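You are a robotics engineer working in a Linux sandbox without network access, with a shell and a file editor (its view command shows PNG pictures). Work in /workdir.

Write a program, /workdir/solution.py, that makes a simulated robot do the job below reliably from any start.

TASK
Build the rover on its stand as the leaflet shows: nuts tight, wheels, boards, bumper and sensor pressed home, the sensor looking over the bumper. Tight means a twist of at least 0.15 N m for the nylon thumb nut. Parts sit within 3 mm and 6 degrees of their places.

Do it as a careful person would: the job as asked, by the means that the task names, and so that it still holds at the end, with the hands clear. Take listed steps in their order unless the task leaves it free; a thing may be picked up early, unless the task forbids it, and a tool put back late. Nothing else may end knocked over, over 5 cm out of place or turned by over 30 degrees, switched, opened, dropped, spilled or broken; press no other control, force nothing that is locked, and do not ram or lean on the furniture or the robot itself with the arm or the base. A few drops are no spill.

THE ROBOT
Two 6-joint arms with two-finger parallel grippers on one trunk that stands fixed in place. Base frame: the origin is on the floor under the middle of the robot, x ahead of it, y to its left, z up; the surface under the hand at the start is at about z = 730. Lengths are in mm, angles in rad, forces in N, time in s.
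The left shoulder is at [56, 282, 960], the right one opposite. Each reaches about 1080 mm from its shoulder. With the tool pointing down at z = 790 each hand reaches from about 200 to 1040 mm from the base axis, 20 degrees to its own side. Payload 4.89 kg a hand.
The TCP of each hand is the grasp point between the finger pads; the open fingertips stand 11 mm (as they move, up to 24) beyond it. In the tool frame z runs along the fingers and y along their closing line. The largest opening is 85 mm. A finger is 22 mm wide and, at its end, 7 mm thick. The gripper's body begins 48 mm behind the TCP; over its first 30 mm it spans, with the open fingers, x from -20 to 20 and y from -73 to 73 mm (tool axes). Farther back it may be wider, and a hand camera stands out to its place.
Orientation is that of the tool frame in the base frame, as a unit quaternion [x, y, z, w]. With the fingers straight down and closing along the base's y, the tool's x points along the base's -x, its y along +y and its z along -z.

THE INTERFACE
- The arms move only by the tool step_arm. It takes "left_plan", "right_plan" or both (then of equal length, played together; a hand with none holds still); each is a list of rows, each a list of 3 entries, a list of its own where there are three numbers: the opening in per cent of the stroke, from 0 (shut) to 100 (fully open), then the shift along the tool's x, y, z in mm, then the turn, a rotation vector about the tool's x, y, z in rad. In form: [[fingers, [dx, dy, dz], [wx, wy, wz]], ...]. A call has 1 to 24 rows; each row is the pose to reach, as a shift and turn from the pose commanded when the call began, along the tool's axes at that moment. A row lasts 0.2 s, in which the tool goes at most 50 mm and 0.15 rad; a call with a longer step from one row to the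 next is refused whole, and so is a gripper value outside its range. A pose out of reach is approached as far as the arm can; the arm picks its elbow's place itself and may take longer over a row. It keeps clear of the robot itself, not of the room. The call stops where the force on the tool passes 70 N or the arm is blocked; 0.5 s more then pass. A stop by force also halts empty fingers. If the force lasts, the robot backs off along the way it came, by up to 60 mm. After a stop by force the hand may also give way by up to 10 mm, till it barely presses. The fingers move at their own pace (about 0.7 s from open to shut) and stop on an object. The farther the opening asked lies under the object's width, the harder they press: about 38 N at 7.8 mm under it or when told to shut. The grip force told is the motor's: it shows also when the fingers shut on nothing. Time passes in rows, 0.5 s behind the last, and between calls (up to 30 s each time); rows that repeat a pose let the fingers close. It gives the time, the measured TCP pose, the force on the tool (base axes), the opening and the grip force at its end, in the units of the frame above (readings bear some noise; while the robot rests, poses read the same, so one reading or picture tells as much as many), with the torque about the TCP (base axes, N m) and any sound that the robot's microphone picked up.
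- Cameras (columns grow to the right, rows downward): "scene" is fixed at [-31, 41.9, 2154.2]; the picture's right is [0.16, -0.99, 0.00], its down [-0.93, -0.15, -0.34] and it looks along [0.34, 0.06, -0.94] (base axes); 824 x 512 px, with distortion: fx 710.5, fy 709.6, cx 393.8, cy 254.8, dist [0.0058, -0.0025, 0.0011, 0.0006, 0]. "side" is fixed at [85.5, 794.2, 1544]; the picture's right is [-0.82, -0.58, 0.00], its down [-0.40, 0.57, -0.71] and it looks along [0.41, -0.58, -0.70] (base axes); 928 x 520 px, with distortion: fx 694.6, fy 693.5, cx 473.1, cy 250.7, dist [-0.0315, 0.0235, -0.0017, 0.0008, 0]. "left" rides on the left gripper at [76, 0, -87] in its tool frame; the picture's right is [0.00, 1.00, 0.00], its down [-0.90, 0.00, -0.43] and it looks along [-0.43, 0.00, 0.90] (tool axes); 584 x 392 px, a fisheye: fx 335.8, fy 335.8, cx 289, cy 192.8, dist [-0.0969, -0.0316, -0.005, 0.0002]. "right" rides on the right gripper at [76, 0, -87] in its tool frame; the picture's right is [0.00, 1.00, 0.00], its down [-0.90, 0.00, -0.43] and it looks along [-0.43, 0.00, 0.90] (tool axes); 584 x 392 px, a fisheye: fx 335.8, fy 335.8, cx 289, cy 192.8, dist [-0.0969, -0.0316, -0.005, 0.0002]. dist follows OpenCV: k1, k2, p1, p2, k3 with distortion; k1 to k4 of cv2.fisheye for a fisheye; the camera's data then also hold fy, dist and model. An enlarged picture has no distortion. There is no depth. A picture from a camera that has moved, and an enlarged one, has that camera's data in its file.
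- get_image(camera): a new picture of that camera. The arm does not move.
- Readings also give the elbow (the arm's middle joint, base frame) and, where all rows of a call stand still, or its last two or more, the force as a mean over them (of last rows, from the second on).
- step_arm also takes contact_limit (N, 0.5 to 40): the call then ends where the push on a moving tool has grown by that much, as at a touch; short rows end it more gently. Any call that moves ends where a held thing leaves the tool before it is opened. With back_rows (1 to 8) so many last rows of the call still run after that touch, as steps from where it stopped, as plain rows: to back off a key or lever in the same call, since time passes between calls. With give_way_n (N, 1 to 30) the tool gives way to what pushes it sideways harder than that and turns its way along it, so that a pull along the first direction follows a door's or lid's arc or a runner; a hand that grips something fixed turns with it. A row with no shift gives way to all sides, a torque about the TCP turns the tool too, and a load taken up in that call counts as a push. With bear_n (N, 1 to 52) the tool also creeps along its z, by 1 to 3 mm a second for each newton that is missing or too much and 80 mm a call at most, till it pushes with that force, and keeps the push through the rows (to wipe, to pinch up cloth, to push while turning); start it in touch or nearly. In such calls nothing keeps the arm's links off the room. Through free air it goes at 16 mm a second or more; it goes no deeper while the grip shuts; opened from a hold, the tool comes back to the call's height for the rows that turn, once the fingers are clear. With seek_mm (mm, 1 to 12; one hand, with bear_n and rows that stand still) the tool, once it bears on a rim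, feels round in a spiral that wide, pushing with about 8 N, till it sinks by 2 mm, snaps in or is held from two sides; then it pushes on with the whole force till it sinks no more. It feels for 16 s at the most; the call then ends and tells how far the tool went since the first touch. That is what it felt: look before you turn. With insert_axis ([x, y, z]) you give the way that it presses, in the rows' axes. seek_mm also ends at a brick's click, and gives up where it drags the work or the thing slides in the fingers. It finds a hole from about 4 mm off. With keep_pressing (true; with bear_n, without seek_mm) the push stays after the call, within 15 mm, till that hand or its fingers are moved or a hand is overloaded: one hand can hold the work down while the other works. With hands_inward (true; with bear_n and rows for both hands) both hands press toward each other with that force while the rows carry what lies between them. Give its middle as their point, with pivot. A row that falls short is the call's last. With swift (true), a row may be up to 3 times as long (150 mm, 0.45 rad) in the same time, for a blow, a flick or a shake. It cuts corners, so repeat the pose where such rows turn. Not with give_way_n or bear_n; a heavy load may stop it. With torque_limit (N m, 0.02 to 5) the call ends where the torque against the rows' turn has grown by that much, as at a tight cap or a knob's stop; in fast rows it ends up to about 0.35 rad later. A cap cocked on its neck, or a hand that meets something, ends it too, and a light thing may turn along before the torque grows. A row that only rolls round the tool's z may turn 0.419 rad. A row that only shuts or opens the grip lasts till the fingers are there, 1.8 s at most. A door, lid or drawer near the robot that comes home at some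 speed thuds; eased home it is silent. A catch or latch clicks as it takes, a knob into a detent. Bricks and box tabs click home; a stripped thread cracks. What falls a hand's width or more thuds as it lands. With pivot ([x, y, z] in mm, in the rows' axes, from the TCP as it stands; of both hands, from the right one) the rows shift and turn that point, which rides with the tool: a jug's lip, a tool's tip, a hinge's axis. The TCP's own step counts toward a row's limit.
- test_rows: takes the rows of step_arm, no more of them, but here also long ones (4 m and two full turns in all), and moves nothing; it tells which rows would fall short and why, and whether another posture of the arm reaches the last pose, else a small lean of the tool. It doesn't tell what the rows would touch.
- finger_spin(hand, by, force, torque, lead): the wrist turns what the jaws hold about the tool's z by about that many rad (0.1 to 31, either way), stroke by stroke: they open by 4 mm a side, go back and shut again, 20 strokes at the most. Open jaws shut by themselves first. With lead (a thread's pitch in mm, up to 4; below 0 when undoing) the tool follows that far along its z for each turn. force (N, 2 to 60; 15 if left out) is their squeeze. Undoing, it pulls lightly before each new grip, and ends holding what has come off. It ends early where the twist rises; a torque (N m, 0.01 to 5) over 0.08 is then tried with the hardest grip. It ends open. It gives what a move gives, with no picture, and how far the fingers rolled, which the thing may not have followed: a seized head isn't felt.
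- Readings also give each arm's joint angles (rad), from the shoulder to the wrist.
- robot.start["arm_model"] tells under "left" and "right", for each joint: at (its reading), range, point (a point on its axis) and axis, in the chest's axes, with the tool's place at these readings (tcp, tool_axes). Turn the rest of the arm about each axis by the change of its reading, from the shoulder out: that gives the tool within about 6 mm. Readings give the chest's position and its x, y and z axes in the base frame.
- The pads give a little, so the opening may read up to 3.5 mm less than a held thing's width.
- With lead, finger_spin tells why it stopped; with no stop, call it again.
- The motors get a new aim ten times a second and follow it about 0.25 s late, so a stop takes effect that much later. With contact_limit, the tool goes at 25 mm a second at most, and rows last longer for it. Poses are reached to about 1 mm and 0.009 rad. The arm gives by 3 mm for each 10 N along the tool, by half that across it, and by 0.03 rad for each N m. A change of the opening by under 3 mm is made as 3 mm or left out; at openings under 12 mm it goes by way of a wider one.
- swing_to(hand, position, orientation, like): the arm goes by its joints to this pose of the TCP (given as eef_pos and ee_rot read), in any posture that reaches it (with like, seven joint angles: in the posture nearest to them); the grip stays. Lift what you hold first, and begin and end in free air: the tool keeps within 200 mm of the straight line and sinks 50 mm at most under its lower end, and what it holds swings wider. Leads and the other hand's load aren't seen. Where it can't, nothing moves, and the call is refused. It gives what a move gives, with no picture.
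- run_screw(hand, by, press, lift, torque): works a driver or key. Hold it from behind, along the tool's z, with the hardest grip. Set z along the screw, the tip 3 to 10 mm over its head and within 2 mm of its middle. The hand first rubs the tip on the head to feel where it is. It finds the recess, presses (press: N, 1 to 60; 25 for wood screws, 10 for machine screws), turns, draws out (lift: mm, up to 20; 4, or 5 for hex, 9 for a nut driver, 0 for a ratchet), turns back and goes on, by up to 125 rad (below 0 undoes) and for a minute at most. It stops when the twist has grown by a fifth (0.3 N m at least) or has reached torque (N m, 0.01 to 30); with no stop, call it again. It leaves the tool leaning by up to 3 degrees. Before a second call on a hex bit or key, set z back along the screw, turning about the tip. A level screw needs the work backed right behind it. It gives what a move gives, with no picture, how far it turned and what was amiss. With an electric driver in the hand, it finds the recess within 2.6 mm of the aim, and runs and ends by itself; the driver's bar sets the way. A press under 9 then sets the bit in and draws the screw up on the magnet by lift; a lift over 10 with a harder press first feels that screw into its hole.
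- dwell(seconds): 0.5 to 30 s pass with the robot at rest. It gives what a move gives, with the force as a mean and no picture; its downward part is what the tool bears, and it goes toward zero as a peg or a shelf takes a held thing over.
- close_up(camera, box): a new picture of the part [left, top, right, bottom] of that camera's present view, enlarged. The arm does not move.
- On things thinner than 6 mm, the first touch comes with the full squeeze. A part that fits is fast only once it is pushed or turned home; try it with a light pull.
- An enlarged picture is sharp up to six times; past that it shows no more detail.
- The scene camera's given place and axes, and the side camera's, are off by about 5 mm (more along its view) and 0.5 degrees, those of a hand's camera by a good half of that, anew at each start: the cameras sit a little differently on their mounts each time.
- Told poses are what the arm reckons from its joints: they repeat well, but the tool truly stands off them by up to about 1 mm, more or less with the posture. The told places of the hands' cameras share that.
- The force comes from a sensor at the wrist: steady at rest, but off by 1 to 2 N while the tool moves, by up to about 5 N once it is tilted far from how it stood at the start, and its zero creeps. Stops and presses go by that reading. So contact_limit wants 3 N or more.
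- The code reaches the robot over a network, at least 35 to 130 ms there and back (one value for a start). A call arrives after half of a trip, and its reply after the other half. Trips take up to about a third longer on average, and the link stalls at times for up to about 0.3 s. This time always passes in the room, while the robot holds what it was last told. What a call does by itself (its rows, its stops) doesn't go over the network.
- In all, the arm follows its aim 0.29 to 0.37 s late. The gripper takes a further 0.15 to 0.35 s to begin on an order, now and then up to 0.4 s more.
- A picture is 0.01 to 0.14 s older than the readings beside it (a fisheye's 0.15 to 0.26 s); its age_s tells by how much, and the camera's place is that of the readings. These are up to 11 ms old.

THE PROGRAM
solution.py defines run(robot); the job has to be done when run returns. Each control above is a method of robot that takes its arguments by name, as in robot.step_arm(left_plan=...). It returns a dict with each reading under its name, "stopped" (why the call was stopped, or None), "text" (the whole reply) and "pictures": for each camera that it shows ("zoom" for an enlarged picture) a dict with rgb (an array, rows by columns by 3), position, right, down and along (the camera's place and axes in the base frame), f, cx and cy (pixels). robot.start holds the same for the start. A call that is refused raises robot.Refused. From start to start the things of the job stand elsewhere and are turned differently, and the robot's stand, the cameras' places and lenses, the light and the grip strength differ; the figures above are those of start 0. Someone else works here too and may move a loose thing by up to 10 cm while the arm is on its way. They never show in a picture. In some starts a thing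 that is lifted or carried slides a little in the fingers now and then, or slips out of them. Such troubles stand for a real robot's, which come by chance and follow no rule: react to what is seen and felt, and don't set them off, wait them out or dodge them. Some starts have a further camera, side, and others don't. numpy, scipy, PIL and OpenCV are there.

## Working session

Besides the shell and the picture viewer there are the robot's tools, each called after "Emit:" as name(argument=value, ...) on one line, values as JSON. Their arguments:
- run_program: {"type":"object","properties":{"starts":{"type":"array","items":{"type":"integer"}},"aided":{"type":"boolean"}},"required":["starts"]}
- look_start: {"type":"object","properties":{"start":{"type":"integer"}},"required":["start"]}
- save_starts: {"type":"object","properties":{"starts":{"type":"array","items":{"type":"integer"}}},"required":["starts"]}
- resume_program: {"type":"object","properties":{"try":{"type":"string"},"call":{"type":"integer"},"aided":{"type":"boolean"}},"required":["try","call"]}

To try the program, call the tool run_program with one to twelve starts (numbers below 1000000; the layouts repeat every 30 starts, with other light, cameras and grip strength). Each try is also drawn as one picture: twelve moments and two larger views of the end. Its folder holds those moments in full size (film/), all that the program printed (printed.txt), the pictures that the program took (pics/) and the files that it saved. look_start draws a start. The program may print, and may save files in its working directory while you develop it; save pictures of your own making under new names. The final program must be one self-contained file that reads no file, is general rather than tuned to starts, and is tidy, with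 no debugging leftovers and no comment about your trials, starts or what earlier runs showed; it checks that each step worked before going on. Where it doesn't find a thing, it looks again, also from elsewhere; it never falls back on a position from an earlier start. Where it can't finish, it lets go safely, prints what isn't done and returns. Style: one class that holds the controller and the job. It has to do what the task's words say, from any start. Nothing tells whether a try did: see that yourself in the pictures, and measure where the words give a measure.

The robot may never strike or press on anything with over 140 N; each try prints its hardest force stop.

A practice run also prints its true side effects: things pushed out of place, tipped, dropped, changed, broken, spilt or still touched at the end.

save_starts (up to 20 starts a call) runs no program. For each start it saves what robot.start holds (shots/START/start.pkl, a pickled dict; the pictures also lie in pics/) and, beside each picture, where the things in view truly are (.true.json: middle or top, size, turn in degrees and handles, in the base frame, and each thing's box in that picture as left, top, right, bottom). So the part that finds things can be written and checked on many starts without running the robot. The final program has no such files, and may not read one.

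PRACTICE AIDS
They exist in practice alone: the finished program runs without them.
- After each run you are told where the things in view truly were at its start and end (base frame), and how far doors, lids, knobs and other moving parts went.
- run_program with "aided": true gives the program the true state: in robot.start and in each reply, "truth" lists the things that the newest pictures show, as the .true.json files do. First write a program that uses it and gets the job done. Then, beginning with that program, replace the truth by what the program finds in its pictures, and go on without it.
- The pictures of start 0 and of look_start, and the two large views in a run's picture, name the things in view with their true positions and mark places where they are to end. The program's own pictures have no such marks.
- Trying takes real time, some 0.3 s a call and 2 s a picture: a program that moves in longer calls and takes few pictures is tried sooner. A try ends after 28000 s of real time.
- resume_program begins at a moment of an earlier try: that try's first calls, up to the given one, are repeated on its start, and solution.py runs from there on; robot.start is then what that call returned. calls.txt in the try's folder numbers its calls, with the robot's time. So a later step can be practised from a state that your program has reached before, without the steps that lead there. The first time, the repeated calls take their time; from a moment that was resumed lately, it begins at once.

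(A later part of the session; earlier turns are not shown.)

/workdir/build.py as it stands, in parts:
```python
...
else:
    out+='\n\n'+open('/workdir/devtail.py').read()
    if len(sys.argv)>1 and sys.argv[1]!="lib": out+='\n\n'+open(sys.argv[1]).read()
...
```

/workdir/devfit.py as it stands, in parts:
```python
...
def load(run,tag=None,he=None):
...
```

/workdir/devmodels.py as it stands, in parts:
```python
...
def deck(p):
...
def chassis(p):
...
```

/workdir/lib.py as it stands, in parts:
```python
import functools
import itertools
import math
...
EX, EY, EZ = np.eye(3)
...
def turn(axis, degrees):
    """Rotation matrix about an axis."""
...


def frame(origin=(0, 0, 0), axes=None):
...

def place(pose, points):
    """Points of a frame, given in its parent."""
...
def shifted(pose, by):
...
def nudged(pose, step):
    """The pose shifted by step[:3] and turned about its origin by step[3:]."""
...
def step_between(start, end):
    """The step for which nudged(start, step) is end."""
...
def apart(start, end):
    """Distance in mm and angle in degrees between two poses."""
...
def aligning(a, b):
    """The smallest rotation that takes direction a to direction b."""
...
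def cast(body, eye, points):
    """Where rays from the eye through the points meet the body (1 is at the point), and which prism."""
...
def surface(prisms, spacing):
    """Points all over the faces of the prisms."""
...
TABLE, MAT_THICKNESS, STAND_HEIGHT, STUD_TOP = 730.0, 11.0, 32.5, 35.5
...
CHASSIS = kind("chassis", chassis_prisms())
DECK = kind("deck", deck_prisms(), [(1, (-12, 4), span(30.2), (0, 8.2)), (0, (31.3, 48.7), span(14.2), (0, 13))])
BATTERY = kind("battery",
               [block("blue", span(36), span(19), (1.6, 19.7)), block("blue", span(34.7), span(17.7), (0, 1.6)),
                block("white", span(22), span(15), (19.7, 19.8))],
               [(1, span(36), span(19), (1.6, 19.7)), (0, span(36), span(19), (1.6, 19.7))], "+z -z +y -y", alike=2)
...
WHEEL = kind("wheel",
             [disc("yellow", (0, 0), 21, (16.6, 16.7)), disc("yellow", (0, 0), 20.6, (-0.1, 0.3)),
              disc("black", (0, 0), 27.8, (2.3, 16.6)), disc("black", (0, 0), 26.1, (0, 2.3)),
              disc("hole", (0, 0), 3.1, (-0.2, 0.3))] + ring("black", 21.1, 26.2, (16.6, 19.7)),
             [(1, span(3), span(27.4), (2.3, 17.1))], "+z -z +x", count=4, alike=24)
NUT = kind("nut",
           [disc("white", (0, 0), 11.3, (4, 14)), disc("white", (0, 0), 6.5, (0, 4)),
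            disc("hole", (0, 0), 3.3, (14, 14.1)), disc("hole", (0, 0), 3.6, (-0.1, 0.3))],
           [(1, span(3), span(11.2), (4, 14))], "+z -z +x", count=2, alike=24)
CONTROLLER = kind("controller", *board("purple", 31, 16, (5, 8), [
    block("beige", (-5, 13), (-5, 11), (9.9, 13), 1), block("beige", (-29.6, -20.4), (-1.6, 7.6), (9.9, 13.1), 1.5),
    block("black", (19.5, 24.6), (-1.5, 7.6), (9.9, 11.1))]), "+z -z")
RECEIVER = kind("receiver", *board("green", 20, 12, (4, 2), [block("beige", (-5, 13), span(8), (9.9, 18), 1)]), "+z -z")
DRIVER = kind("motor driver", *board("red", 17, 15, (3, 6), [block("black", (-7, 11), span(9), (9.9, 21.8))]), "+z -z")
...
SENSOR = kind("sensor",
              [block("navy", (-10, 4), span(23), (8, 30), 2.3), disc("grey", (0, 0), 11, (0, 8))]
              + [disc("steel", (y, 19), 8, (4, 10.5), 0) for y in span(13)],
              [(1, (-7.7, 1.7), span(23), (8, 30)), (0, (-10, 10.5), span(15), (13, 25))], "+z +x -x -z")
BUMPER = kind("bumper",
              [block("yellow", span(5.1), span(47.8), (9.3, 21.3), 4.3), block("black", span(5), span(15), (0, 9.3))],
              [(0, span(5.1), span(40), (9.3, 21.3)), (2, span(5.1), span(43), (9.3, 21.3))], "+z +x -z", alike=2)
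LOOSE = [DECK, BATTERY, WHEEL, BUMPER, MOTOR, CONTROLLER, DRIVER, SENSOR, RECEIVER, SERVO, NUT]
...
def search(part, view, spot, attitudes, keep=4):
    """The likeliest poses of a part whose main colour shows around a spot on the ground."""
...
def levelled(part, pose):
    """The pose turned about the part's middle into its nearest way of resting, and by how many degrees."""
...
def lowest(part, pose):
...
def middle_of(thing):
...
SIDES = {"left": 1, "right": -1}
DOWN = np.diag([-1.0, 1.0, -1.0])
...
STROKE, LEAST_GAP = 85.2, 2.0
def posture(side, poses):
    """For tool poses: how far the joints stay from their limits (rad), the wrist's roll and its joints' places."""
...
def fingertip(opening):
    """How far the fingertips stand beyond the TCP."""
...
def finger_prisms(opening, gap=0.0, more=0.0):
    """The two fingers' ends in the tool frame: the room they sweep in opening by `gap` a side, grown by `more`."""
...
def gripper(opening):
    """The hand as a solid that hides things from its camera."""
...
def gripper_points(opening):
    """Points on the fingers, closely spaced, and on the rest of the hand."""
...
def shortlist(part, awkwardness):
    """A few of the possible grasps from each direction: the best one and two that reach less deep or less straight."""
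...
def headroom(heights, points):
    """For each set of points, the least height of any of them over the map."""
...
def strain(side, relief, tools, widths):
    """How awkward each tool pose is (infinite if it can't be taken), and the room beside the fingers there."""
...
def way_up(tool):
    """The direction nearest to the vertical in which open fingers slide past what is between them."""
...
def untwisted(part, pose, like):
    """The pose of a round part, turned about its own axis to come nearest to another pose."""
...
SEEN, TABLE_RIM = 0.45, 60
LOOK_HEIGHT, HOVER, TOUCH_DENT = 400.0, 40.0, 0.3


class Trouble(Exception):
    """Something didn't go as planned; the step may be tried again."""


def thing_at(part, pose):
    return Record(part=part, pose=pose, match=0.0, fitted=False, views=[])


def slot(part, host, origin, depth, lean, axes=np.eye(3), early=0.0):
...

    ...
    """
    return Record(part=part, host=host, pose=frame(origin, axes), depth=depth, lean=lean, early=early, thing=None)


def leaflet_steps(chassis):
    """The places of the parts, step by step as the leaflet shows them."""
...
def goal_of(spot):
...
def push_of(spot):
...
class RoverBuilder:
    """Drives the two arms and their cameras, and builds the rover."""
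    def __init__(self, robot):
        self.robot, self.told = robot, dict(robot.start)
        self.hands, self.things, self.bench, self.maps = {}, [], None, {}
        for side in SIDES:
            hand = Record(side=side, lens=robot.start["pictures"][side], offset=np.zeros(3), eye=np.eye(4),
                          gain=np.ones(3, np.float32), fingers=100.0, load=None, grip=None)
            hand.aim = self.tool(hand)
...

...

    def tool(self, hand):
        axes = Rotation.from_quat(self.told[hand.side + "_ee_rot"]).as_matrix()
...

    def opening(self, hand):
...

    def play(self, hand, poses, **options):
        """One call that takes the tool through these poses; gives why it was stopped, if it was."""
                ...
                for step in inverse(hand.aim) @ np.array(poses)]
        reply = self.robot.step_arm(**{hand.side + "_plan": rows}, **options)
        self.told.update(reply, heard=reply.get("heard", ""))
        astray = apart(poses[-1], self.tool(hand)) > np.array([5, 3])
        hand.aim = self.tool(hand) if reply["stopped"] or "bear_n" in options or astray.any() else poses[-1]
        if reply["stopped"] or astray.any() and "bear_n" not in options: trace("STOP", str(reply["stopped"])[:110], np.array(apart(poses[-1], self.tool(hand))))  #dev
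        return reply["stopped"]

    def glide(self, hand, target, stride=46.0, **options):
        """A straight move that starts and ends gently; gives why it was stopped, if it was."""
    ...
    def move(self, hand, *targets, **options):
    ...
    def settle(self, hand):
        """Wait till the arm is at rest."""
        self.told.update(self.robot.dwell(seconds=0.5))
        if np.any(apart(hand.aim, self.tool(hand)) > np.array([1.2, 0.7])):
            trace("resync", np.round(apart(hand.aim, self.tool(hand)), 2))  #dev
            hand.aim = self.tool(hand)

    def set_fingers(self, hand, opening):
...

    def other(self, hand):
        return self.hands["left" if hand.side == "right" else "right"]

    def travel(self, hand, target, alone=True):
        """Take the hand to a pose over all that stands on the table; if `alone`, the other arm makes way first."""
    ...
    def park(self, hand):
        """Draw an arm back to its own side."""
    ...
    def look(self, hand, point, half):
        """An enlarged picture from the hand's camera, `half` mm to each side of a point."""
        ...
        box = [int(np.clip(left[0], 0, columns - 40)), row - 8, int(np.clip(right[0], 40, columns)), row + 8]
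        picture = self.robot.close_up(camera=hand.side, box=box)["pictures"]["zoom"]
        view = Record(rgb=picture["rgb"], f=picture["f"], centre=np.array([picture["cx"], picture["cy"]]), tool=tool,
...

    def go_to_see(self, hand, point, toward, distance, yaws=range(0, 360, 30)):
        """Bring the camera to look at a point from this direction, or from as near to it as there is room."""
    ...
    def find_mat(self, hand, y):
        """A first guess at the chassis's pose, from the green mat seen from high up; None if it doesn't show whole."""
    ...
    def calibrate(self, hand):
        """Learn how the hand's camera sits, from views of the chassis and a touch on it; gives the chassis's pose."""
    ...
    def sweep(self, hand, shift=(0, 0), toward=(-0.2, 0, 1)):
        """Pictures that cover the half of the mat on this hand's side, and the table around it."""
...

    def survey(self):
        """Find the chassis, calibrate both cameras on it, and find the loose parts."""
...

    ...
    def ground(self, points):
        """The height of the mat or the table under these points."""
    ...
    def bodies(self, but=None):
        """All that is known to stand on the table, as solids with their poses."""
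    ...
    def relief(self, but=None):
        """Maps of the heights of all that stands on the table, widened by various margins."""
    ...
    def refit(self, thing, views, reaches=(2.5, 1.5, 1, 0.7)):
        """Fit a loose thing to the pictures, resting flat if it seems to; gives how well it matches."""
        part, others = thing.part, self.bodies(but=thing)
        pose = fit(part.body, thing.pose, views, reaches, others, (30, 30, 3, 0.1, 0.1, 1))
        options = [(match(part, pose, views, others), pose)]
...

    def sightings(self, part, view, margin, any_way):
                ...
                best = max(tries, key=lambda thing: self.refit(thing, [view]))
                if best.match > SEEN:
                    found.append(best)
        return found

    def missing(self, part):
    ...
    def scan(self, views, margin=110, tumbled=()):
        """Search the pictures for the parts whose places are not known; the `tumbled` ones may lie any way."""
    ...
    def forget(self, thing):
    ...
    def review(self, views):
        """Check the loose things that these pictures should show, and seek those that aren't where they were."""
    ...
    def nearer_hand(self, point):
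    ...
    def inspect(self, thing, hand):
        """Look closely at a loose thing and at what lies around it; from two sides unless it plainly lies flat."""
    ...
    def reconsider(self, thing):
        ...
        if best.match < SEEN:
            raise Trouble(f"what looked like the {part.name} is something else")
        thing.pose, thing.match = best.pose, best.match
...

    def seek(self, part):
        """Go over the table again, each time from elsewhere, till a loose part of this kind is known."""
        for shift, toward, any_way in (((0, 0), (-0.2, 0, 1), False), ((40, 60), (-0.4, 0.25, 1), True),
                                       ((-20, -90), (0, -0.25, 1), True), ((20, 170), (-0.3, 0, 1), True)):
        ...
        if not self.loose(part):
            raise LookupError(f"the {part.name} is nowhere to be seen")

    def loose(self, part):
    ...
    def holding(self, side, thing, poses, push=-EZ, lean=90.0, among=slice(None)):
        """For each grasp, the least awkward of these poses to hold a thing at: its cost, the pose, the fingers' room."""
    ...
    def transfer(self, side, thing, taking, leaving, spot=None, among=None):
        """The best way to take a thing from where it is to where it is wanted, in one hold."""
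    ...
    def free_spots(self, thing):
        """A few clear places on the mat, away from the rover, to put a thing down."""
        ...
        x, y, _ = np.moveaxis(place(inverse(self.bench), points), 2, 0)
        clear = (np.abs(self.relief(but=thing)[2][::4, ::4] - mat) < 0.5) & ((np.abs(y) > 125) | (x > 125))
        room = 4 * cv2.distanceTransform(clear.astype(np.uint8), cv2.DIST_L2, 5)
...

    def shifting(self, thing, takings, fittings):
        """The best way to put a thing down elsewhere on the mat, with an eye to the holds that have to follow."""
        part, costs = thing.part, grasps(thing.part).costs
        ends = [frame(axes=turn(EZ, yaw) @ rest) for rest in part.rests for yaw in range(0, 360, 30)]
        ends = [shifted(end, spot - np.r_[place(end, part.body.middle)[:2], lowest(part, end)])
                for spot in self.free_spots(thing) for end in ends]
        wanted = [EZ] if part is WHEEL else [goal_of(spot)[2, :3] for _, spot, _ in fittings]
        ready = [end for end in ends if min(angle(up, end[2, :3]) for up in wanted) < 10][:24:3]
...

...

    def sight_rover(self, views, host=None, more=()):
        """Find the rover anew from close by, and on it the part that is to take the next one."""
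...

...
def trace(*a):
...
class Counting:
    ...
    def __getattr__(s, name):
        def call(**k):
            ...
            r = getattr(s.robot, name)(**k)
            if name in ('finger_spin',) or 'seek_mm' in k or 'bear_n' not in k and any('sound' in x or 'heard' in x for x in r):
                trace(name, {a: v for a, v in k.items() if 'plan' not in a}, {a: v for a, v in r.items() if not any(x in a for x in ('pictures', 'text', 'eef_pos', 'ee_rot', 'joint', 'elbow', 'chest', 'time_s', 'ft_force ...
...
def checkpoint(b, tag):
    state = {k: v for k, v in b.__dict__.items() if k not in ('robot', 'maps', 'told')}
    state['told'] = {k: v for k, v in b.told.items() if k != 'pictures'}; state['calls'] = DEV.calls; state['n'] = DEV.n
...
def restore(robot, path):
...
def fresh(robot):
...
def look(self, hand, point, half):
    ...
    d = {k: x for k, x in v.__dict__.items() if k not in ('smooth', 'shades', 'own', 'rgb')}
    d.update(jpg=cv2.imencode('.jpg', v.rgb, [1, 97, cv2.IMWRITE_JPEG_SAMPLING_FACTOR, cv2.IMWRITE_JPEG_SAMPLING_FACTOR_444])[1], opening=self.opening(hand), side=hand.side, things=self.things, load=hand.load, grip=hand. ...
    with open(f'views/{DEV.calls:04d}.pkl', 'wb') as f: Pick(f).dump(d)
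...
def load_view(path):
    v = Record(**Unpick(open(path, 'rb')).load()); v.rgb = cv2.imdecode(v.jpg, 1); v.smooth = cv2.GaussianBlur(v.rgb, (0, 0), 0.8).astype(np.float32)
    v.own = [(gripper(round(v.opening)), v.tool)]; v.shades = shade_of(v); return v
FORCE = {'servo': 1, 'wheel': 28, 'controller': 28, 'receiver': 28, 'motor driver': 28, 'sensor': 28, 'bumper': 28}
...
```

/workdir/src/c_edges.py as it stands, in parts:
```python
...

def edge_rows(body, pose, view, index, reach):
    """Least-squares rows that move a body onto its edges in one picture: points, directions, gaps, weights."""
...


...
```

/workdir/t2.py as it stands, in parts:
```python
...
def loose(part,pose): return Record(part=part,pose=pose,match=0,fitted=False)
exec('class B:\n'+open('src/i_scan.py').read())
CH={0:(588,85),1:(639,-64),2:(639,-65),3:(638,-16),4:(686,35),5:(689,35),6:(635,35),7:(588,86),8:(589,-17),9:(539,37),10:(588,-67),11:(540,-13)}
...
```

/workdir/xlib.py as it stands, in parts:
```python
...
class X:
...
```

View /workdir/v/a.png

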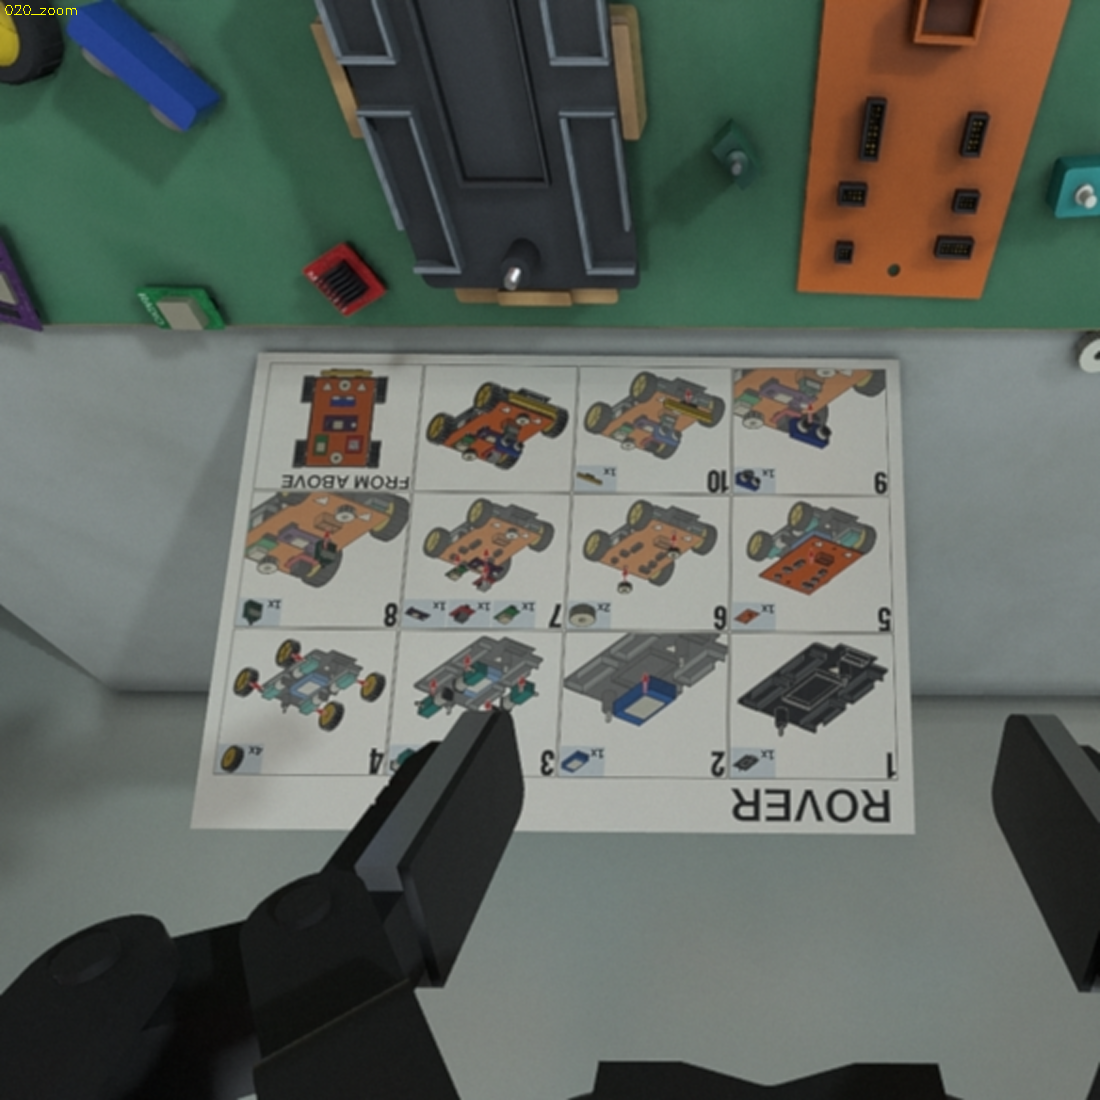

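```bash
cd /workdir; cp -r src src_old; cat > src/k_handle.py <<'E'
    # ------------------------------------------------------------ picking up and putting down

    def pick(self, plan):
        """Take a thing as planned, after a last look from just above it."""
        hand, thing, name = plan.hand, plan.thing, plan.thing.part.name
        trace("PLAN", name, hand.side, "cost", plan.cost, "w", plan.width, "rooms", plan.room, plan.end_room, "spot" if plan.spot else "shift", plan.end[:3, 3], "z", (plan.start @ plan.grasp)[:3, 2], (plan.end @ plan.grasp)[:3, 2], "tip", place(plan.grasp, (0, 0, fingertip(plan.width))))  #dev
        thing.pose = plan.start
        grasp = thing.pose @ plan.grasp
        up = way_up(grasp)
        hand.fingers = min(100.0, 100 * (plan.width + 2 * (LEAST_GAP + plan.room - 1)) / STROKE)
        self.travel(hand, shifted(grasp, HOVER * up))
        self.settle(hand)
        view = self.look(hand, middle_of(thing), thing.part.body.radius + 15)
        self.refit(thing, [view] + thing.views)
        thing.pose = untwisted(thing.part, thing.pose, plan.start)
        share = edge_share(thing.part.body, thing.pose, [view], self.bodies(but=thing))
        trace("hover", name, thing.match, share, show(plan.start, thing.pose))  #dev
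        if share < 0.7 * SEEN or np.any(apart(thing.pose, plan.start) > np.array([4, 8])):
            raise Trouble(f"the {name} isn't where it was")
        self.move(hand, self.aimed(hand, thing.pose @ plan.grasp), stride=5, contact_limit=8)
        self.set_fingers(hand, 0)
        trace("gripped", self.opening(hand), plan.width, self.told[hand.side + "_grip_force"], self.told[hand.side + "_ft_force"])  #dev
        if not -4.5 < self.opening(hand) - plan.width < 2.5:
            self.set_fingers(hand, plan.width + 2 * LEAST_GAP)
            raise Trouble(f"the fingers didn't close on the {name}")
        middle = thing.part.body.middle
        hand.load, hand.width, hand.grip = thing, self.opening(hand), inverse(self.tool(hand)) @ thing.pose
        hand.grip[1, 3] += place(inverse(plan.grasp), middle)[1] - place(hand.grip, middle)[1]
        self.forget(thing)
        self.move(hand, shifted(hand.aim, HOVER * up))

    def aimed(self, hand, target, share=0.5):
        """What to command so that the tool, which stands a little off its aim, comes to this pose."""
        return nudged(target, share * step_between(self.tool(hand), hand.aim))

    def sight_load(self, hand, view):
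        """Find how the held thing sits in the fingers; it may have slid."""
        if not self.holds(hand):
            raise Trouble("the load slipped out of the fingers")
        part, tool, pads = hand.load.part, view.tool, frame((0, 0, fingertip(hand.width) - 6))
        expected, tries = tool @ hand.grip, []
        slides = sorted(itertools.product((-4, 0, 4), (0, 4, 9), (-20, 0, 20)), key=np.linalg.norm)
        for spread, (x, z, degrees) in [(HELD_FAST, (0, 0, 0))] + [(HELD_LOOSELY, slide) for slide in slides]:
            guess = tool @ pads @ frame((x, 0, z), turn(EY, degrees)) @ inverse(pads) @ hand.grip
            pose = fit(part.body, guess, [view], (2.5, 1.5, 1, 0.7, 0.5, 0.4), (), spread, axes=tool[:3, :3])
            pose = untwisted(part, pose, expected)
            doubt = 0.03 * bool(tries) + np.sum(apart(expected, pose) / np.array([80, 300]))
            tries.append((edge_share(part.body, pose, [view]) - doubt, -len(tries), pose))
            if len(tries) > 1 and max(tries)[0] > 0.7:
                break
        pose = max(tries)[2]
        trace("load", max(tries)[0], -max(tries)[1], len(tries), show(hand.grip, inverse(tool) @ pose))  #dev
        hand.grip = inverse(tool) @ pose

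    def release(self, hand, room):
        """Let go of the held thing where it is."""
        thing, hand.load = hand.load, None
        thing.pose, thing.views = self.tool(hand) @ hand.grip, []
        self.things.append(thing)
        self.set_fingers(hand, hand.width + 2 + 2 * (LEAST_GAP + max(room, 1) - 1))

    def withdraw(self, hand):
        """Take the hand out from among things: back along the way it pushed, if it did, and up."""
        if hand.way_in is not None:
            self.move(hand, shifted(hand.aim, -20 * hand.way_in))
            hand.way_in = None
        self.move(hand, shifted(hand.aim, HOVER * way_up(hand.aim)))

    def set_down(self, hand, end, room):
        """Put the held thing on the mat, at this pose."""
        body = hand.load.part.body
        self.travel(hand, shifted(end, HOVER * EZ) @ inverse(hand.grip))
        self.settle(hand)
        self.sight_load(hand, self.look(hand, place(self.tool(hand) @ hand.grip, body.middle), body.radius + 15))
        self.move(hand, shifted(end, HOVER * EZ) @ inverse(hand.grip))
        self.move(hand, shifted(end, 5 * EZ) @ inverse(hand.grip), stride=5, contact_limit=8)
        self.feel(hand, -7 * EZ, 4)
        self.release(hand, room)
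        self.withdraw(hand)

    def put_away(self, hand):
        """Put the held thing down on a free spot, whichever way it can rest in the present hold."""
        ends = self.resting_poses(hand.load, hand.load.part.rests + [DOWN @ hand.grip[:3, :3]])
        costs, rooms = strain(hand.side, self.relief(), ends @ inverse(hand.grip), np.full(len(ends), hand.width))
        costs += [levelled(hand.load.part, end)[1] / 3 for end in ends]
        if not np.isfinite(costs).any():
            raise Trouble(f"there is no place to put the {hand.load.part.name} down")
        self.set_down(hand, ends[costs.argmin()], rooms[costs.argmin()])

    # ------------------------------------------------------------ fitting parts

    def feel(self, hand, shift, force):
        """Go slowly till the hand meets something; gives whether it did."""
        stopped = self.glide(hand, shifted(hand.aim, shift), 1.6, contact_limit=force)
        return bool(stopped)

    def press(self, hand, way, force, seconds=1.6, **options):
        """Bear on what the hand meets along this direction."""
        self.play(hand, [hand.aim] * round(5 * seconds), bear_n=force, insert_axis=(way @ hand.aim[:3, :3]).tolist(),
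                  **options)

    def press_home(self, hand, way, forces):
        """Press harder and harder till something snaps or the hand slides on; then take the push off."""
        start = self.tool(hand)[:3, 3]
        for force in forces:
            self.press(hand, way, max(3.0, force - hand.idle_force @ way))
            trace("pressed", force, self.heard, (self.tool(hand)[:3, 3] - start) @ way, self.told[hand.side + "_ft_force"] - hand.idle_force)  #dev
            if "snap" in self.heard or (self.tool(hand)[:3, 3] - start) @ way > 8:
                break
        here = self.tool(hand)
        hand.aim = shifted(here, GIVE * force * (way + (way @ here[:3, 2]) * here[:3, 2]))
        self.play(hand, [here] * 2)

    def hold_down(self, hand):
        """Bear on the battery with shut fingers, so that the stand doesn't slide under a push from the side."""
        tips = self.chassis.pose @ frame((0, 0, BATTERY.body.high[2] + fingertip(0)), turn(EZ, 180) @ DOWN)
        hand.fingers = 0.0
        self.travel(hand, shifted(tips, 50 * EZ), alone=False)
        self.move(hand, shifted(tips, 8 * EZ))
        self.press(hand, -EZ, 35, 2, keep_pressing=True)
        hand.way_in = -EZ
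        trace("holding", show(self.tool(hand), tips), self.told[hand.side + "_ft_force"])  #dev

    def tool_for(self, hand, spot, way_round, short):
        """The tool's pose at which the held thing stands this far short of its place."""
        return shifted(goal_of(spot) @ way_round, -short * push_of(spot)) @ inverse(hand.grip)

    def line_up(self, hand, spot, way_round):
        """Bring the held thing, by sight, to just short of its place."""
        body = spot.part.body
        for short in (spot.depth + 5, spot.depth + 1.5):
            self.settle(hand)
            middle = (place(self.tool(hand) @ hand.grip, body.middle) + place(goal_of(spot), body.middle)) / 2
            view = self.look(hand, middle, max(55, body.radius + 25))
            self.sight_load(hand, view)
            self.sight_rover([view], spot.host.thing, [(body, view.tool @ hand.grip)])
            trace("off", show(self.tool(hand), self.tool_for(hand, spot, way_round, 0)))  #dev
            if not self.has_room(hand, self.tool_for(hand, spot, way_round, spot.early + 2)):
                raise Trouble(f"the {spot.part.name} has slid too far in the fingers")
            hand.idle_force = np.array(self.told[hand.side + "_ft_force"])
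            self.move(hand, self.aimed(hand, self.tool_for(hand, spot, way_round, short), 1))
            hand.way_in = push_of(spot)

    def enter(self, hand, spot, way_round):
        """Lead the lined-up thing past the rim of its place; gives whether it went in."""
        def short():
            return (self.tool_for(hand, spot, way_round, 0)[:3, 3] - self.tool(hand)[:3, 3]) @ push

        push, enough = push_of(spot), max(3.0, spot.early - 0.9)
        self.feel(hand, push * (spot.depth + 3), 3.5 if spot.early else 5)
        trace("in", short(), show(self.tool(hand), self.tool_for(hand, spot, way_round, 0)), self.told[hand.side + "_ft_force"] - hand.idle_force)  #dev
        for force, options in ((7, {}), (12, {"seek_mm": 2})):
            if short() > enough and not self.heard:
                self.press(hand, push, max(3.0, force - hand.idle_force @ push), **options)
                trace("sought", force, short(), show(self.tool(hand), self.tool_for(hand, spot, way_round, 0)), self.told[hand.side + "_ft_force"] - hand.idle_force)  #dev
        return short() <= enough + 0.5 or "snap" in self.heard

    def poke(self, hand, spot):
        """Press a part home with the tips of the shut fingers."""
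        push, body = push_of(spot), spot.part.body
        aside = 3.0 if spot.part is BUMPER else 0.0
        top = 100 * (1 - cast(body, np.array([aside, 0, 100]), np.array([[aside, 0, 0]]))[0][0])
        tips = surface(finger_prisms(0), 1) @ hand.aim[:3, :3].T
        foremost = tips[tips @ push > np.max(tips @ push) - 0.3].mean(0)
        touch = frame(place(goal_of(spot), (aside, 0, top)) - foremost, hand.aim[:3, :3])
        self.move(hand, shifted(hand.aim, -push * max(0, 25 + (hand.aim[:3, 3] - touch[:3, 3]) @ push)))
        self.set_fingers(hand, 0)
        self.move(hand, shifted(touch, -25 * push))
        self.settle(hand)
        self.move(hand, self.aimed(hand, shifted(touch, -push * (spot.depth + 3)), 1))
        hand.way_in = push
        self.feel(hand, push * (spot.depth + 5), 5)
        trace("poke", show(self.tool(hand), touch))  #dev
        self.press_home(hand, push, (28, 36))
        self.withdraw(hand)

    def nut_height(self, hand, spot):
        """How far the nut on this stud is seen to stand above the deck."""
        self.settle(hand)
        view = self.look(hand, place(goal_of(spot), NUT.body.middle), 55)
        self.sight_rover([view], spot.host.thing)
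        poses = [fit(NUT.body, shifted(goal_of(spot), height * EZ), [view], (1.5, 1, 0.7, 0.5), spread=ON_STUD)
                 for height in range(0, 9, 2)]
        shares = [edge_share(NUT.body, pose, [view]) for pose in poses]
        trace("nut", np.array(shares), np.array([p[2, 3] - goal_of(spot)[2, 3] for p in poses]))  #dev
        if max(shares) < 0.7 * SEEN:
            raise Trouble("the nut isn't on its stud")
        return poses[np.argmax(shares)][2, 3] - goal_of(spot)[2, 3]

    def tighten(self, hand, spot):
        """Run the nut down its stud till it is tight, with the fingertips high enough to pass over the sockets."""
        stopped = None
        for _ in range(7):
            if self.nut_height(hand, spot) < 1.5 and stopped:
                return
            axes = aligning(hand.aim[:3, 2], -EZ) @ hand.aim[:3, :3]
            tips = frame(place(goal_of(spot), (0, 0, NUT_GRIP_HEIGHT + fingertip(2 * NUT.body.high[0]))), axes)
            self.move(hand, self.aimed(hand, tips, 1))
            reply = self.ask("finger_spin", hand=hand.side, by=12.5, torque=NUT_TORQUE, lead=NUT_PITCH)
            hand.aim, hand.fingers, stopped = self.tool(hand), 100 * self.opening(hand) / STROKE, reply["stopped"]
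            trace("spun", show(self.tool(hand), tips), self.opening(hand))  #dev
        raise Trouble("the nut doesn't come tight")

    def seated(self, hand, thing, spot, slack=0.0):
        """Whether the thing is seen in its place, or within `slack` mm more of it; if not at once, from closer by."""
        part, views = thing.part, []
        for toward in (None, (-0.3, 0.4, 1), (-0.3, -0.4, 1)):
            middle = place(goal_of(spot), part.body.middle)
            if toward:
                self.go_to_see(hand, middle, toward - 0.5 * push_of(spot) * [1, 1, 0], 230)
            self.settle(hand)
            views.append(self.look(hand, middle, max(55, part.body.radius + 25)))
            self.sight_rover(views[-1:], spot.host.thing)
            goal = untwisted(part, min(goal_of(spot) @ part.turns, key=lambda pose: apart(pose, thing.pose)[1]), thing.pose)
            others = self.bodies(but=thing)
            poses = [fit(part.body, start, views, (2, 1.5, 1, 0.7, 0.5), others, spread)
                     for start, spread in ((goal, IN_PLACE), (goal, ROUGHLY), (thing.pose, ROUGHLY))]
            shares = [edge_share(part.body, pose, views, others) for pose in poses] + np.array([0.06, 0, 0])
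            thing.pose = untwisted(part, poses[shares.argmax()], goal)
            trace("check", part.name, shares, show(goal, thing.pose))  #dev
            if shares.max() > SEEN and np.all(apart(goal, thing.pose) < np.array([2.2 + slack, 4 + slack])):
                thing.pose = thing.pose if slack else goal
                return True
        if shares.max() < SEEN:
            self.forget(thing)
            self.lost = part, middle
        return False

    def insert(self, plan):
        """Put the held thing into its place, make it fast there, and see that it is."""
        hand, thing, spot, push = plan.hand, plan.thing, plan.spot, push_of(plan.spot)
        way_round = inverse(goal_of(spot)) @ shifted(plan.end, spot.early * push)
        self.travel(hand, self.tool_for(hand, spot, way_round, spot.depth + 20))
        if spot.part is WHEEL:
            self.hold_down(self.other(hand))
        self.heard = ""
        for _ in range(3):
            self.line_up(hand, spot, way_round)
            if self.enter(hand, spot, way_round):
                break
            self.move(hand, self.tool_for(hand, spot, way_round, spot.depth + 12))
        else:
            raise Trouble(f"the {spot.part.name} doesn't go in")
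        self.press_home(hand, push, (18, 23, 28) if spot.snaps and not spot.early else (3,) if spot.early else (8,))
        self.release(hand, plan.end_room)
        hand.way_in = None
        if spot.part is NUT:
            self.tighten(hand, spot)
        self.withdraw(hand)
        for _ in range(2):
            if spot.snaps and "snap" not in self.heard and self.seated(hand, thing, spot, spot.depth):
                self.travel(hand, shifted(self.tool_for(hand, spot, way_round, spot.early), HOVER * EZ), alone=False)
                self.poke(hand, spot)
        if spot.part is WHEEL:
            self.withdraw(self.other(hand))
        if "snap" in self.heard or spot.part is NUT:
            thing.pose = goal_of(spot) @ way_round
        elif spot.snaps or not self.seated(hand, thing, spot):
            raise Trouble(f"the {spot.part.name} isn't home")
        thing.fitted, spot.thing = True, thing
E
cat > src/l_job.py <<'E'
    # ------------------------------------------------------------ the job

    def advance(self, spots):
        """One move toward filling one of these places: the part goes in, or is laid so that it can."""
        part = spots[0].part
        self.seek(part)
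        plan = self.plan(self.loose(part), spots)
        thing = plan.thing if np.isfinite(plan.cost) else self.loose(part)[0]
        self.inspect(thing, plan.hand if np.isfinite(plan.cost) else self.nearer_hand(middle_of(thing)))
        plan = self.plan([thing], spots)
        if not np.isfinite(plan.cost):
            raise Trouble(f"there is no way to hold the {part.name}")
        self.pick(plan)
        if plan.spot:
            self.insert(plan)
        else:
            self.set_down(plan.hand, plan.end, plan.end_room)

    def in_the_way(self, thing):
        """Whether a loose thing lies where the wheels have to go, or would be hemmed in by them."""
        x, y, z = place(inverse(self.chassis.pose) @ thing.pose, thing.part.body.hull).T
        return np.any((np.abs(x) < 120) & (np.abs(y) < np.where(z > 13 - STAND_HEIGHT, 125, 92)))

    def move_aside(self, thing):
        self.inspect(thing, self.nearer_hand(middle_of(thing)))
        plan = self.clearing(thing)
        if np.isfinite(plan.cost):
            self.pick(plan)
            self.set_down(plan.hand, plan.end, plan.end_room)
        else:
            thing.stays = True

    def recover(self):
        """After a trouble: both hands clear and empty, and the rover found again."""
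        for hand in sorted(self.hands.values(), key=lambda hand: hand.load is None):
            self.settle(hand)
            if not self.holds(hand) and hand.way_in is None and 5 < self.opening(hand) and hand.fingers == 0:
                self.set_fingers(hand, self.opening(hand) + 2 * LEAST_GAP)
            if hand.aim[2, 3] < TABLE + 200:
                self.withdraw(hand)
        for hand in self.hands.values():
            if hand.load:
                self.put_away(hand)
        if self.steps and self.rover_in_doubt:
            self.find_rover(min(self.hands.values(), key=lambda hand: apart(hand.aim, self.bench)[0]))

    def attempt(self, action, *arguments):
        """Try one action, and clear up first if the last one went wrong; gives whether it worked."""
        try:
            if self.upset:
                self.recover()
                self.upset = False
            else:
                action(*arguments)
                return True
        except (Trouble, self.robot.Refused) as trouble:
            print(f"Trouble: {trouble}")
            trace("TROUBLE", trouble)  #dev
            self.upset, self.troubles = True, self.troubles + 1
            if self.troubles > MOST_TROUBLES:
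                raise GivingUp("too much has gone wrong") from trouble
        return False

    def do_step(self, spots):
        """Fill all places of one step of the leaflet."""
        self.troubles = 0
        for _ in range(8 * len(spots) + 2 * MOST_TROUBLES):
            empty = [spot for spot in spots if spot.thing is None]
            if not empty:
                return
            hindering = [thing for thing in self.things if spots[0].part is WHEEL and thing.part is not WHEEL
                         and not thing.fitted and not thing.stays and self.in_the_way(thing)]
            if hindering:
                self.attempt(self.move_aside, hindering[0])
            else:
                self.attempt(self.advance, empty)
            checkpoint(self, "move")  #dev
        raise GivingUp(f"the {spots[0].part.name} can't be brought into its place")

    def look_over(self):
        """A last look at the rover from both sides; parts that don't show in their places count as not done."""
        views = []
        for hand in self.hands.values():
            middle = place(self.chassis.pose, (0, 0, 25))
            self.go_to_see(hand, middle, (-0.35, 0.6 * SIDES[hand.side], 1), 270)
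            views.append(self.look(hand, middle, 135))
        self.sight_rover(views)
        for spot in itertools.chain(*self.steps[2:]):
            thing, others = spot.thing, self.bodies(but=spot.thing)
            pose = fit(spot.part.body, thing.pose, views, (1.5, 1, 0.7), others, IN_PLACE)
            trace("last", spot.part.name, edge_share(spot.part.body, pose, views, others), show(thing.pose, pose))  #dev
            if edge_share(spot.part.body, pose, views, others) < 0.7 * SEEN:
                spot.thing = None

    def finish(self):
        """Leave the table with empty hands."""
        self.troubles = 0
        while not self.attempt(lambda: [self.park(hand) for hand in self.hands.values()]):
            pass

    def build(self):
        try:
            for stage in (self.locate, self.survey, self.take_stock):
                while not self.attempt(stage):
                    pass
            checkpoint(self, "survey")  #dev
            self.assemble()
        except GivingUp as reason:
            print(f"Stopped: {reason}")
        with contextlib.suppress(GivingUp):
            self.finish()
        undone = [spot.part.name for spot in itertools.chain(*self.steps) if spot.thing is None]
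        print("The rover is built." if self.steps and not undone else f"Not done: {', '.join(undone) or 'everything'}")

    def assemble(self):
        for spots in self.steps:
            self.do_step(spots)
        while not self.attempt(self.look_over):
            pass


def run(robot):
    RoverBuilder(robot).build()
E
python3 - <<'E'
s=open('src/a_geom.py').read()
s=s.replace("import functools\n","import contextlib\nimport functools\n")
open('src/a_geom.py','w').write(s)

s=open('src/c_edges.py').read()
a=s.index("FREE = "); b=s.index("def edge_rows")
s=s[:a]+'''
# How far a pose may stray from what is expected, along (mm) and about (rad) three axes.
FREE = (1e3,) * 6
LEVEL = (1e3, 1e3, 1e3, 1e-5, 1e-5, 1e3)
RESTING = (1e3, 1e3, 1e-3, 1e-5, 1e-5, 1e3)
LYING = (30, 30, 3, 0.1, 0.1, 1)
ROUGHLY = (3, 3, 3, 0.1, 0.1, 0.1)
IN_PLACE = (0.15, 0.15, 0.1, 0.002, 0.002, 0.004)
ON_STUD = (0.1, 0.1, 5, 0.001, 0.001, 0.001)
HELD_FAST = (1, 1, 0.3, 0.004, 0.004, 0.01)
HELD_LOOSELY = (3, 1, 3, 0.01, 0.2, 0.01)
ON_STAND = (3, 3, 0.5, 0.001, 0.001, 0.01)
ON_ROVER = (0.4, 0.4, 0.05, 0.005, 0.005, 0.005)


'''+s[b:]
open('src/c_edges.py','w').write(s)

s=open('src/g_arms.py').read()
s=s.replace('''LOOK_HEIGHT, HOVER, TOUCH_DENT = 400.0, 40.0, 0.3
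''','''LOOK_HEIGHT, HOVER, TOUCH_DENT = 400.0, 40.0, 0.3
GIVE = 0.15  # mm that the arm yields to each newton across the tool; along it, twice that
NUT_TORQUE, NUT_PITCH, NUT_GRIP_HEIGHT = 0.23, 1.0, 10.5
MOST_TROUBLES = 10
''')
s=s.replace('''def thing_at(part, pose):
    return Record(part=part, pose=pose, match=0.0, fitted=False, views=[])''','''class GivingUp(Exception):
    """The job can't be finished."""


def thing_at(part, pose):
    return Record(part=part, pose=pose, match=0.0, fitted=False, stays=False, views=[])''')
s=s.replace("lean=lean, early=early, thing=None)","lean=lean, early=early,\n                  snaps=part in (WHEEL, CONTROLLER, RECEIVER, DRIVER, SENSOR, BUMPER), thing=None)")
s=s.replace('''        self.robot, self.told = robot, dict(robot.start)
        self.hands, self.things, self.bench, self.maps = {}, [], None, {}
''','''        self.robot, self.told, self.heard = robot, dict(robot.start), ""
        self.bench, self.chassis, self.things, self.steps, self.maps = None, None, [], [], {}
        self.lost, self.false_leads, self.rover_in_doubt, self.upset, self.troubles = None, [], False, False, 0
        self.hands = {}
''')
s=s.replace("fingers=100.0, load=None, grip=None)","fingers=100.0, load=None, grip=None, width=0.0, way_in=None,\n                          idle_force=np.zeros(3))")
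s=s.replace('''    def tool(self, hand):''','''    def ask(self, control, **arguments):
        reply = getattr(self.robot, control)(**arguments)
        self.told.update(reply)
        self.heard += reply.get("heard") or ""
        return reply

    def tool(self, hand):''')
s=s.replace('''        reply = self.robot.step_arm(**{hand.side + "_plan": rows}, **options)
        self.told.update(reply, heard=reply.get("heard", ""))
''','''        reply = self.ask("step_arm", **{hand.side + "_plan": rows}, **options)
''')
s=s.replace('''        if reply["stopped"] or astray.any() and "bear_n" not in options: trace("STOP", str(reply["stopped"])[:110], np.array(apart(poses[-1], self.tool(hand))))  #dev
''','''        if reply["stopped"] and "as much as was asked" not in reply["stopped"] or astray.any() and not options: trace("STOP", str(reply["stopped"])[:110], np.array(apart(poses[-1], self.tool(hand))))  #dev
        if hand.load and "left the tool" in (reply["stopped"] or ""):
            self.ask("dwell", seconds=1.5)
            if not self.holds(hand):
                raise Trouble(f"the {self.lost[0].name} slipped out of the fingers")
''')
s=s.replace('''    def play(self''','''    def holds(self, hand):
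        """Whether the hand still has a load; one that has gone is noted as lost."""
        if hand.load and abs(self.opening(hand) - hand.width) > 0.4 * hand.width:
            self.lost = hand.load.part, place(self.tool(hand) @ hand.grip, hand.load.part.body.middle)
            hand.load = None
        return hand.load is not None

    def play(self''')
s=s.replace('''        self.told.update(self.robot.dwell(seconds=0.5))''','''        self.ask("dwell", seconds=0.5)''')
s=s.replace('''            trace("resync", np.round(apart(hand.aim, self.tool(hand)), 2))  #dev
''','')
s=s.replace('''    def other(self, hand):''','''    def has_room(self, hand, tool):
        """Whether the hand, as far open as it is, can stand at this pose without touching anything."""
        cloud = np.vstack([surface(finger_prisms(self.opening(hand), more=-0.5), 3), gripper_points(round(self.opening(hand)))[1]])
        return headroom(self.relief()[0], place(tool, cloud)) > 0 and posture(hand.side, tool[None]).margin[0] > -0.15

    def other(self, hand):''')
open('src/g_arms.py','w').write(s)

s=open('src/h_look.py').read()
s=s.replace('self.robot.close_up(camera=hand.side, box=box)','self.ask("close_up", camera=hand.side, box=box)')
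a=s.index("    def survey(self)")
s=s[:a]+'''    def locate(self):
        """Find the mat, and by it the chassis."""
        left, right = self.hands["left"], self.hands["right"]
        for hand in (left, right):
            self.move(hand, shifted(hand.aim, EZ * (TABLE + LOOK_HEIGHT - hand.aim[2, 3])))
        self.park(right)
        for y in (20, -60, 100):
            self.bench = self.find_mat(left, y + 9 * self.troubles)
            if self.bench is not None:
                self.chassis = thing_at(CHASSIS, self.bench)
                self.chassis.fitted, self.things = True, [self.chassis]
                return
        raise Trouble("the mat wasn't found")

    def survey(self):
        """Calibrate both cameras on the chassis, and find the loose parts."""
        left, right = self.hands["left"], self.hands["right"]
        self.bench = self.chassis.pose = self.calibrate(left)
        views = self.sweep(left)
        disagreement = self.bench[:3, 3] - self.calibrate(right)[:3, 3]
        right.offset, right.aim = right.offset + disagreement, shifted(right.aim, disagreement)
        self.scan(views + self.sweep(right))
        self.steps = leaflet_steps(self.chassis)

    def take_stock(self):
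        """Look again, from elsewhere, if any part is missing, so that no hand runs into one unseen."""
        for hand in reversed(self.hands.values()):
            if any(self.missing(part) for part in LOOSE):
                self.scan(self.sweep(hand, (30, 30), (-0.45, 0.2 * SIDES[hand.side], 1)))
        trace("stock", [(p.name, self.missing(p)) for p in LOOSE if self.missing(p)], [(t.part.name[:3], round(float(t.match), 2)) for t in self.things if t.match < 0.6])  #dev

    def landmark(self):
        """The largest part of the rover that shows from above."""
        return [thing for thing in self.things if thing.fitted and thing.part in (CHASSIS, DECK)][-1]

    def sight_rover(self, views, host=None, more=(), start=None):
        """Find the rover anew from close by, and on it the part that is to take the next one."""
        mark = self.landmark()
        others = self.bodies(but=mark) + list(more)
        pose = fit(mark.part.body, mark.pose, views, (4, 2.5, 1.5, 1, 0.7, 0.5), others, ON_STAND)
        trace("rover", edge_share(mark.part.body, pose, views, others), show(mark.pose, pose))  #dev
        self.rover_in_doubt = edge_share(mark.part.body, pose, views, others) < 0.8 * SEEN
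        if self.rover_in_doubt:
            raise Trouble("the rover isn't where it was")
        self.shift_rover(pose)
        if host is not None and host is not mark:
            pose = fit(host.part.body, host.pose, views, (1, 0.7, 0.5, 0.4), self.bodies(but=host) + list(more), ON_ROVER)
            trace("host", edge_share(host.part.body, pose, views, self.bodies(host) + list(more)), show(host.pose, pose))  #dev
            host.pose = pose

    def shift_rover(self, pose):
        """Note that the landmark stands at this pose, and all that is fitted with it."""
        change = pose @ inverse(self.landmark().pose)
        for thing in self.things:
            if thing.fitted:
                thing.pose = change @ thing.pose

    def find_rover(self, hand):
        """Seek the rover from high up, in case it has been pushed."""
        mark = self.landmark()
        part, middle = mark.part, middle_of(mark)
        self.go_to_see(hand, middle, (-0.2, 0, 1), 400)
        view = self.look(hand, middle, 240)
        attitudes = np.array([turn(EZ, yaw) @ mark.pose[:3, :3] for yaw in range(-32, 33, 4)])
        poses = [mark.pose] + [pose for x, y in itertools.product(range(-90, 91, 45), repeat=2) for pose in
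                               search(part, view, np.r_[middle[:2] + (x, y), lowest(part, mark.pose)], attitudes, 1)]
        poses = [fit(part.body, pose, [view], (5, 4, 3, 2, 1.5, 1), spread=RESTING) for pose in poses]
        self.shift_rover(max(poses, key=lambda pose: edge_share(part.body, pose, [view], within=1)))
        self.go_to_see(hand, middle_of(mark), (-0.2, 0, 1), 280)
        self.sight_rover([self.look(hand, middle_of(mark), 135)])
'''
s=s.replace("more=(), start=None):","more=()):")
open('src/h_look.py','w').write(s)

s=open('src/i_scan.py').read()
s=s.replace("others, (30, 30, 3, 0.1, 0.1, 1))","others, LYING)")
s=s.replace('''                if best.match > SEEN:
''','''                doubts = sum(kind is part and np.linalg.norm(point - middle_of(best)) < 15 for kind, point in self.false_leads)
                if best.match > SEEN + 0.06 * doubts:
''')
s=s.replace('''            raise Trouble(f"what looked like''','''            self.false_leads.append((part, middle))
            raise Trouble(f"what looked like''')
s=s.replace('''        for shift, toward, any_way in (((0, 0)''','''        if self.lost:
            (kind, point), self.lost = self.lost, None
            hand = self.nearer_hand(point)
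            point = np.r_[point[:2], self.ground(point)]
            for toward in ((-0.2, 0, 1), (-0.1, 0.45 * SIDES[hand.side], 1)):
                if self.missing(kind):
                    self.go_to_see(hand, point, toward, 330)
                    views = [self.look(hand, point, 150)]
                    self.review(views)
                    self.scan(views, 300, [kind])
        for shift, toward, any_way in (((0, 0)''')
s=s.replace("raise LookupError(","raise GivingUp(")
open('src/i_scan.py','w').write(s)

s=open('src/j_plan.py').read()
s=s.replace("((np.abs(y) > 125) | (x > 125))","((np.abs(y) > 128) | (x > 125))")
s=s.replace('''    def shifting(self''','''    def resting_poses(self, thing, rests):
        """Poses on free spots of the mat, in these attitudes turned every way."""
        part = thing.part
        ends = [frame(axes=turn(EZ, yaw) @ rest) for rest in rests for yaw in range(0, 360, 30)]
        return np.array([shifted(end, spot - np.r_[place(end, part.body.middle)[:2], lowest(part, end)])
                         for spot in self.free_spots(thing) for end in ends]).reshape(-1, 4, 4)

    def clearing(self, thing):
        """The best way to lay a thing, as it is, on a free spot."""
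        plans, ends = [Record(cost=np.inf)], self.resting_poses(thing, [levelled(thing.part, thing.pose)[0][:3, :3]])
        for side in SIDES:
            taking = self.holding(side, thing, thing.pose @ thing.part.turns)
            among = shortlist(thing.part, taking.costs)
            if len(among) and len(ends):
                plans.append(self.transfer(side, thing, taking, self.holding(side, thing, ends, among=among), among=among))
        return min(plans, key=lambda plan: plan.cost)

    def shifting(self''')
a=s.index("        ends = [frame(axes=turn(EZ, yaw) @ rest) for rest in part.rests"); b=s.index("        wanted = ")
s=s[:a]+"        ends = self.resting_poses(thing, part.rests)\n"+s[b:]
open('src/j_plan.py','w').write(s)

s=open('devtail.py').read()
s=s[:s.index("FORCE = ")]
s+='''def guarded(f):
    try: f()
    except Exception: print(traceback.format_exc()[-900:])
def run(robot):
    guarded(fresh(robot).build)
def resume(robot, path, edit=None):
    b = restore(robot, '/workdir/runs/' + path)
    if edit: edit(b)
    b.locate = b.survey = b.take_stock = lambda: None
    guarded(b.build)
'''
s=s.replace("if k not in ('robot', 'maps', 'told')}","if k not in ('robot', 'maps', 'told', 'locate', 'survey', 'take_stock')}")
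s=s.replace("if name in ('finger_spin',) or 'seek_mm' in k or 'bear_n' not in k and any('sound' in x or 'heard' in x for x in r):","if name in ('finger_spin',) or r.get('heard', 'snap') != 'snap':")
s=s.replace("d.update(jpg=","d.update(own2=[(self.opening(h), self.tool(h)) for h in self.hands.values()], jpg=")
s=s.replace("v.own = [(gripper(round(v.opening)), v.tool)];","v.own = [(gripper(round(o)), t) for o, t in getattr(v, 'own2', [(v.opening, v.tool)])];")
open('devtail.py','w').write(s)
E
python3 build.py lib; python3 -m pyflakes lib.py 2>/dev/null | head
```

```text
2034 lines
```

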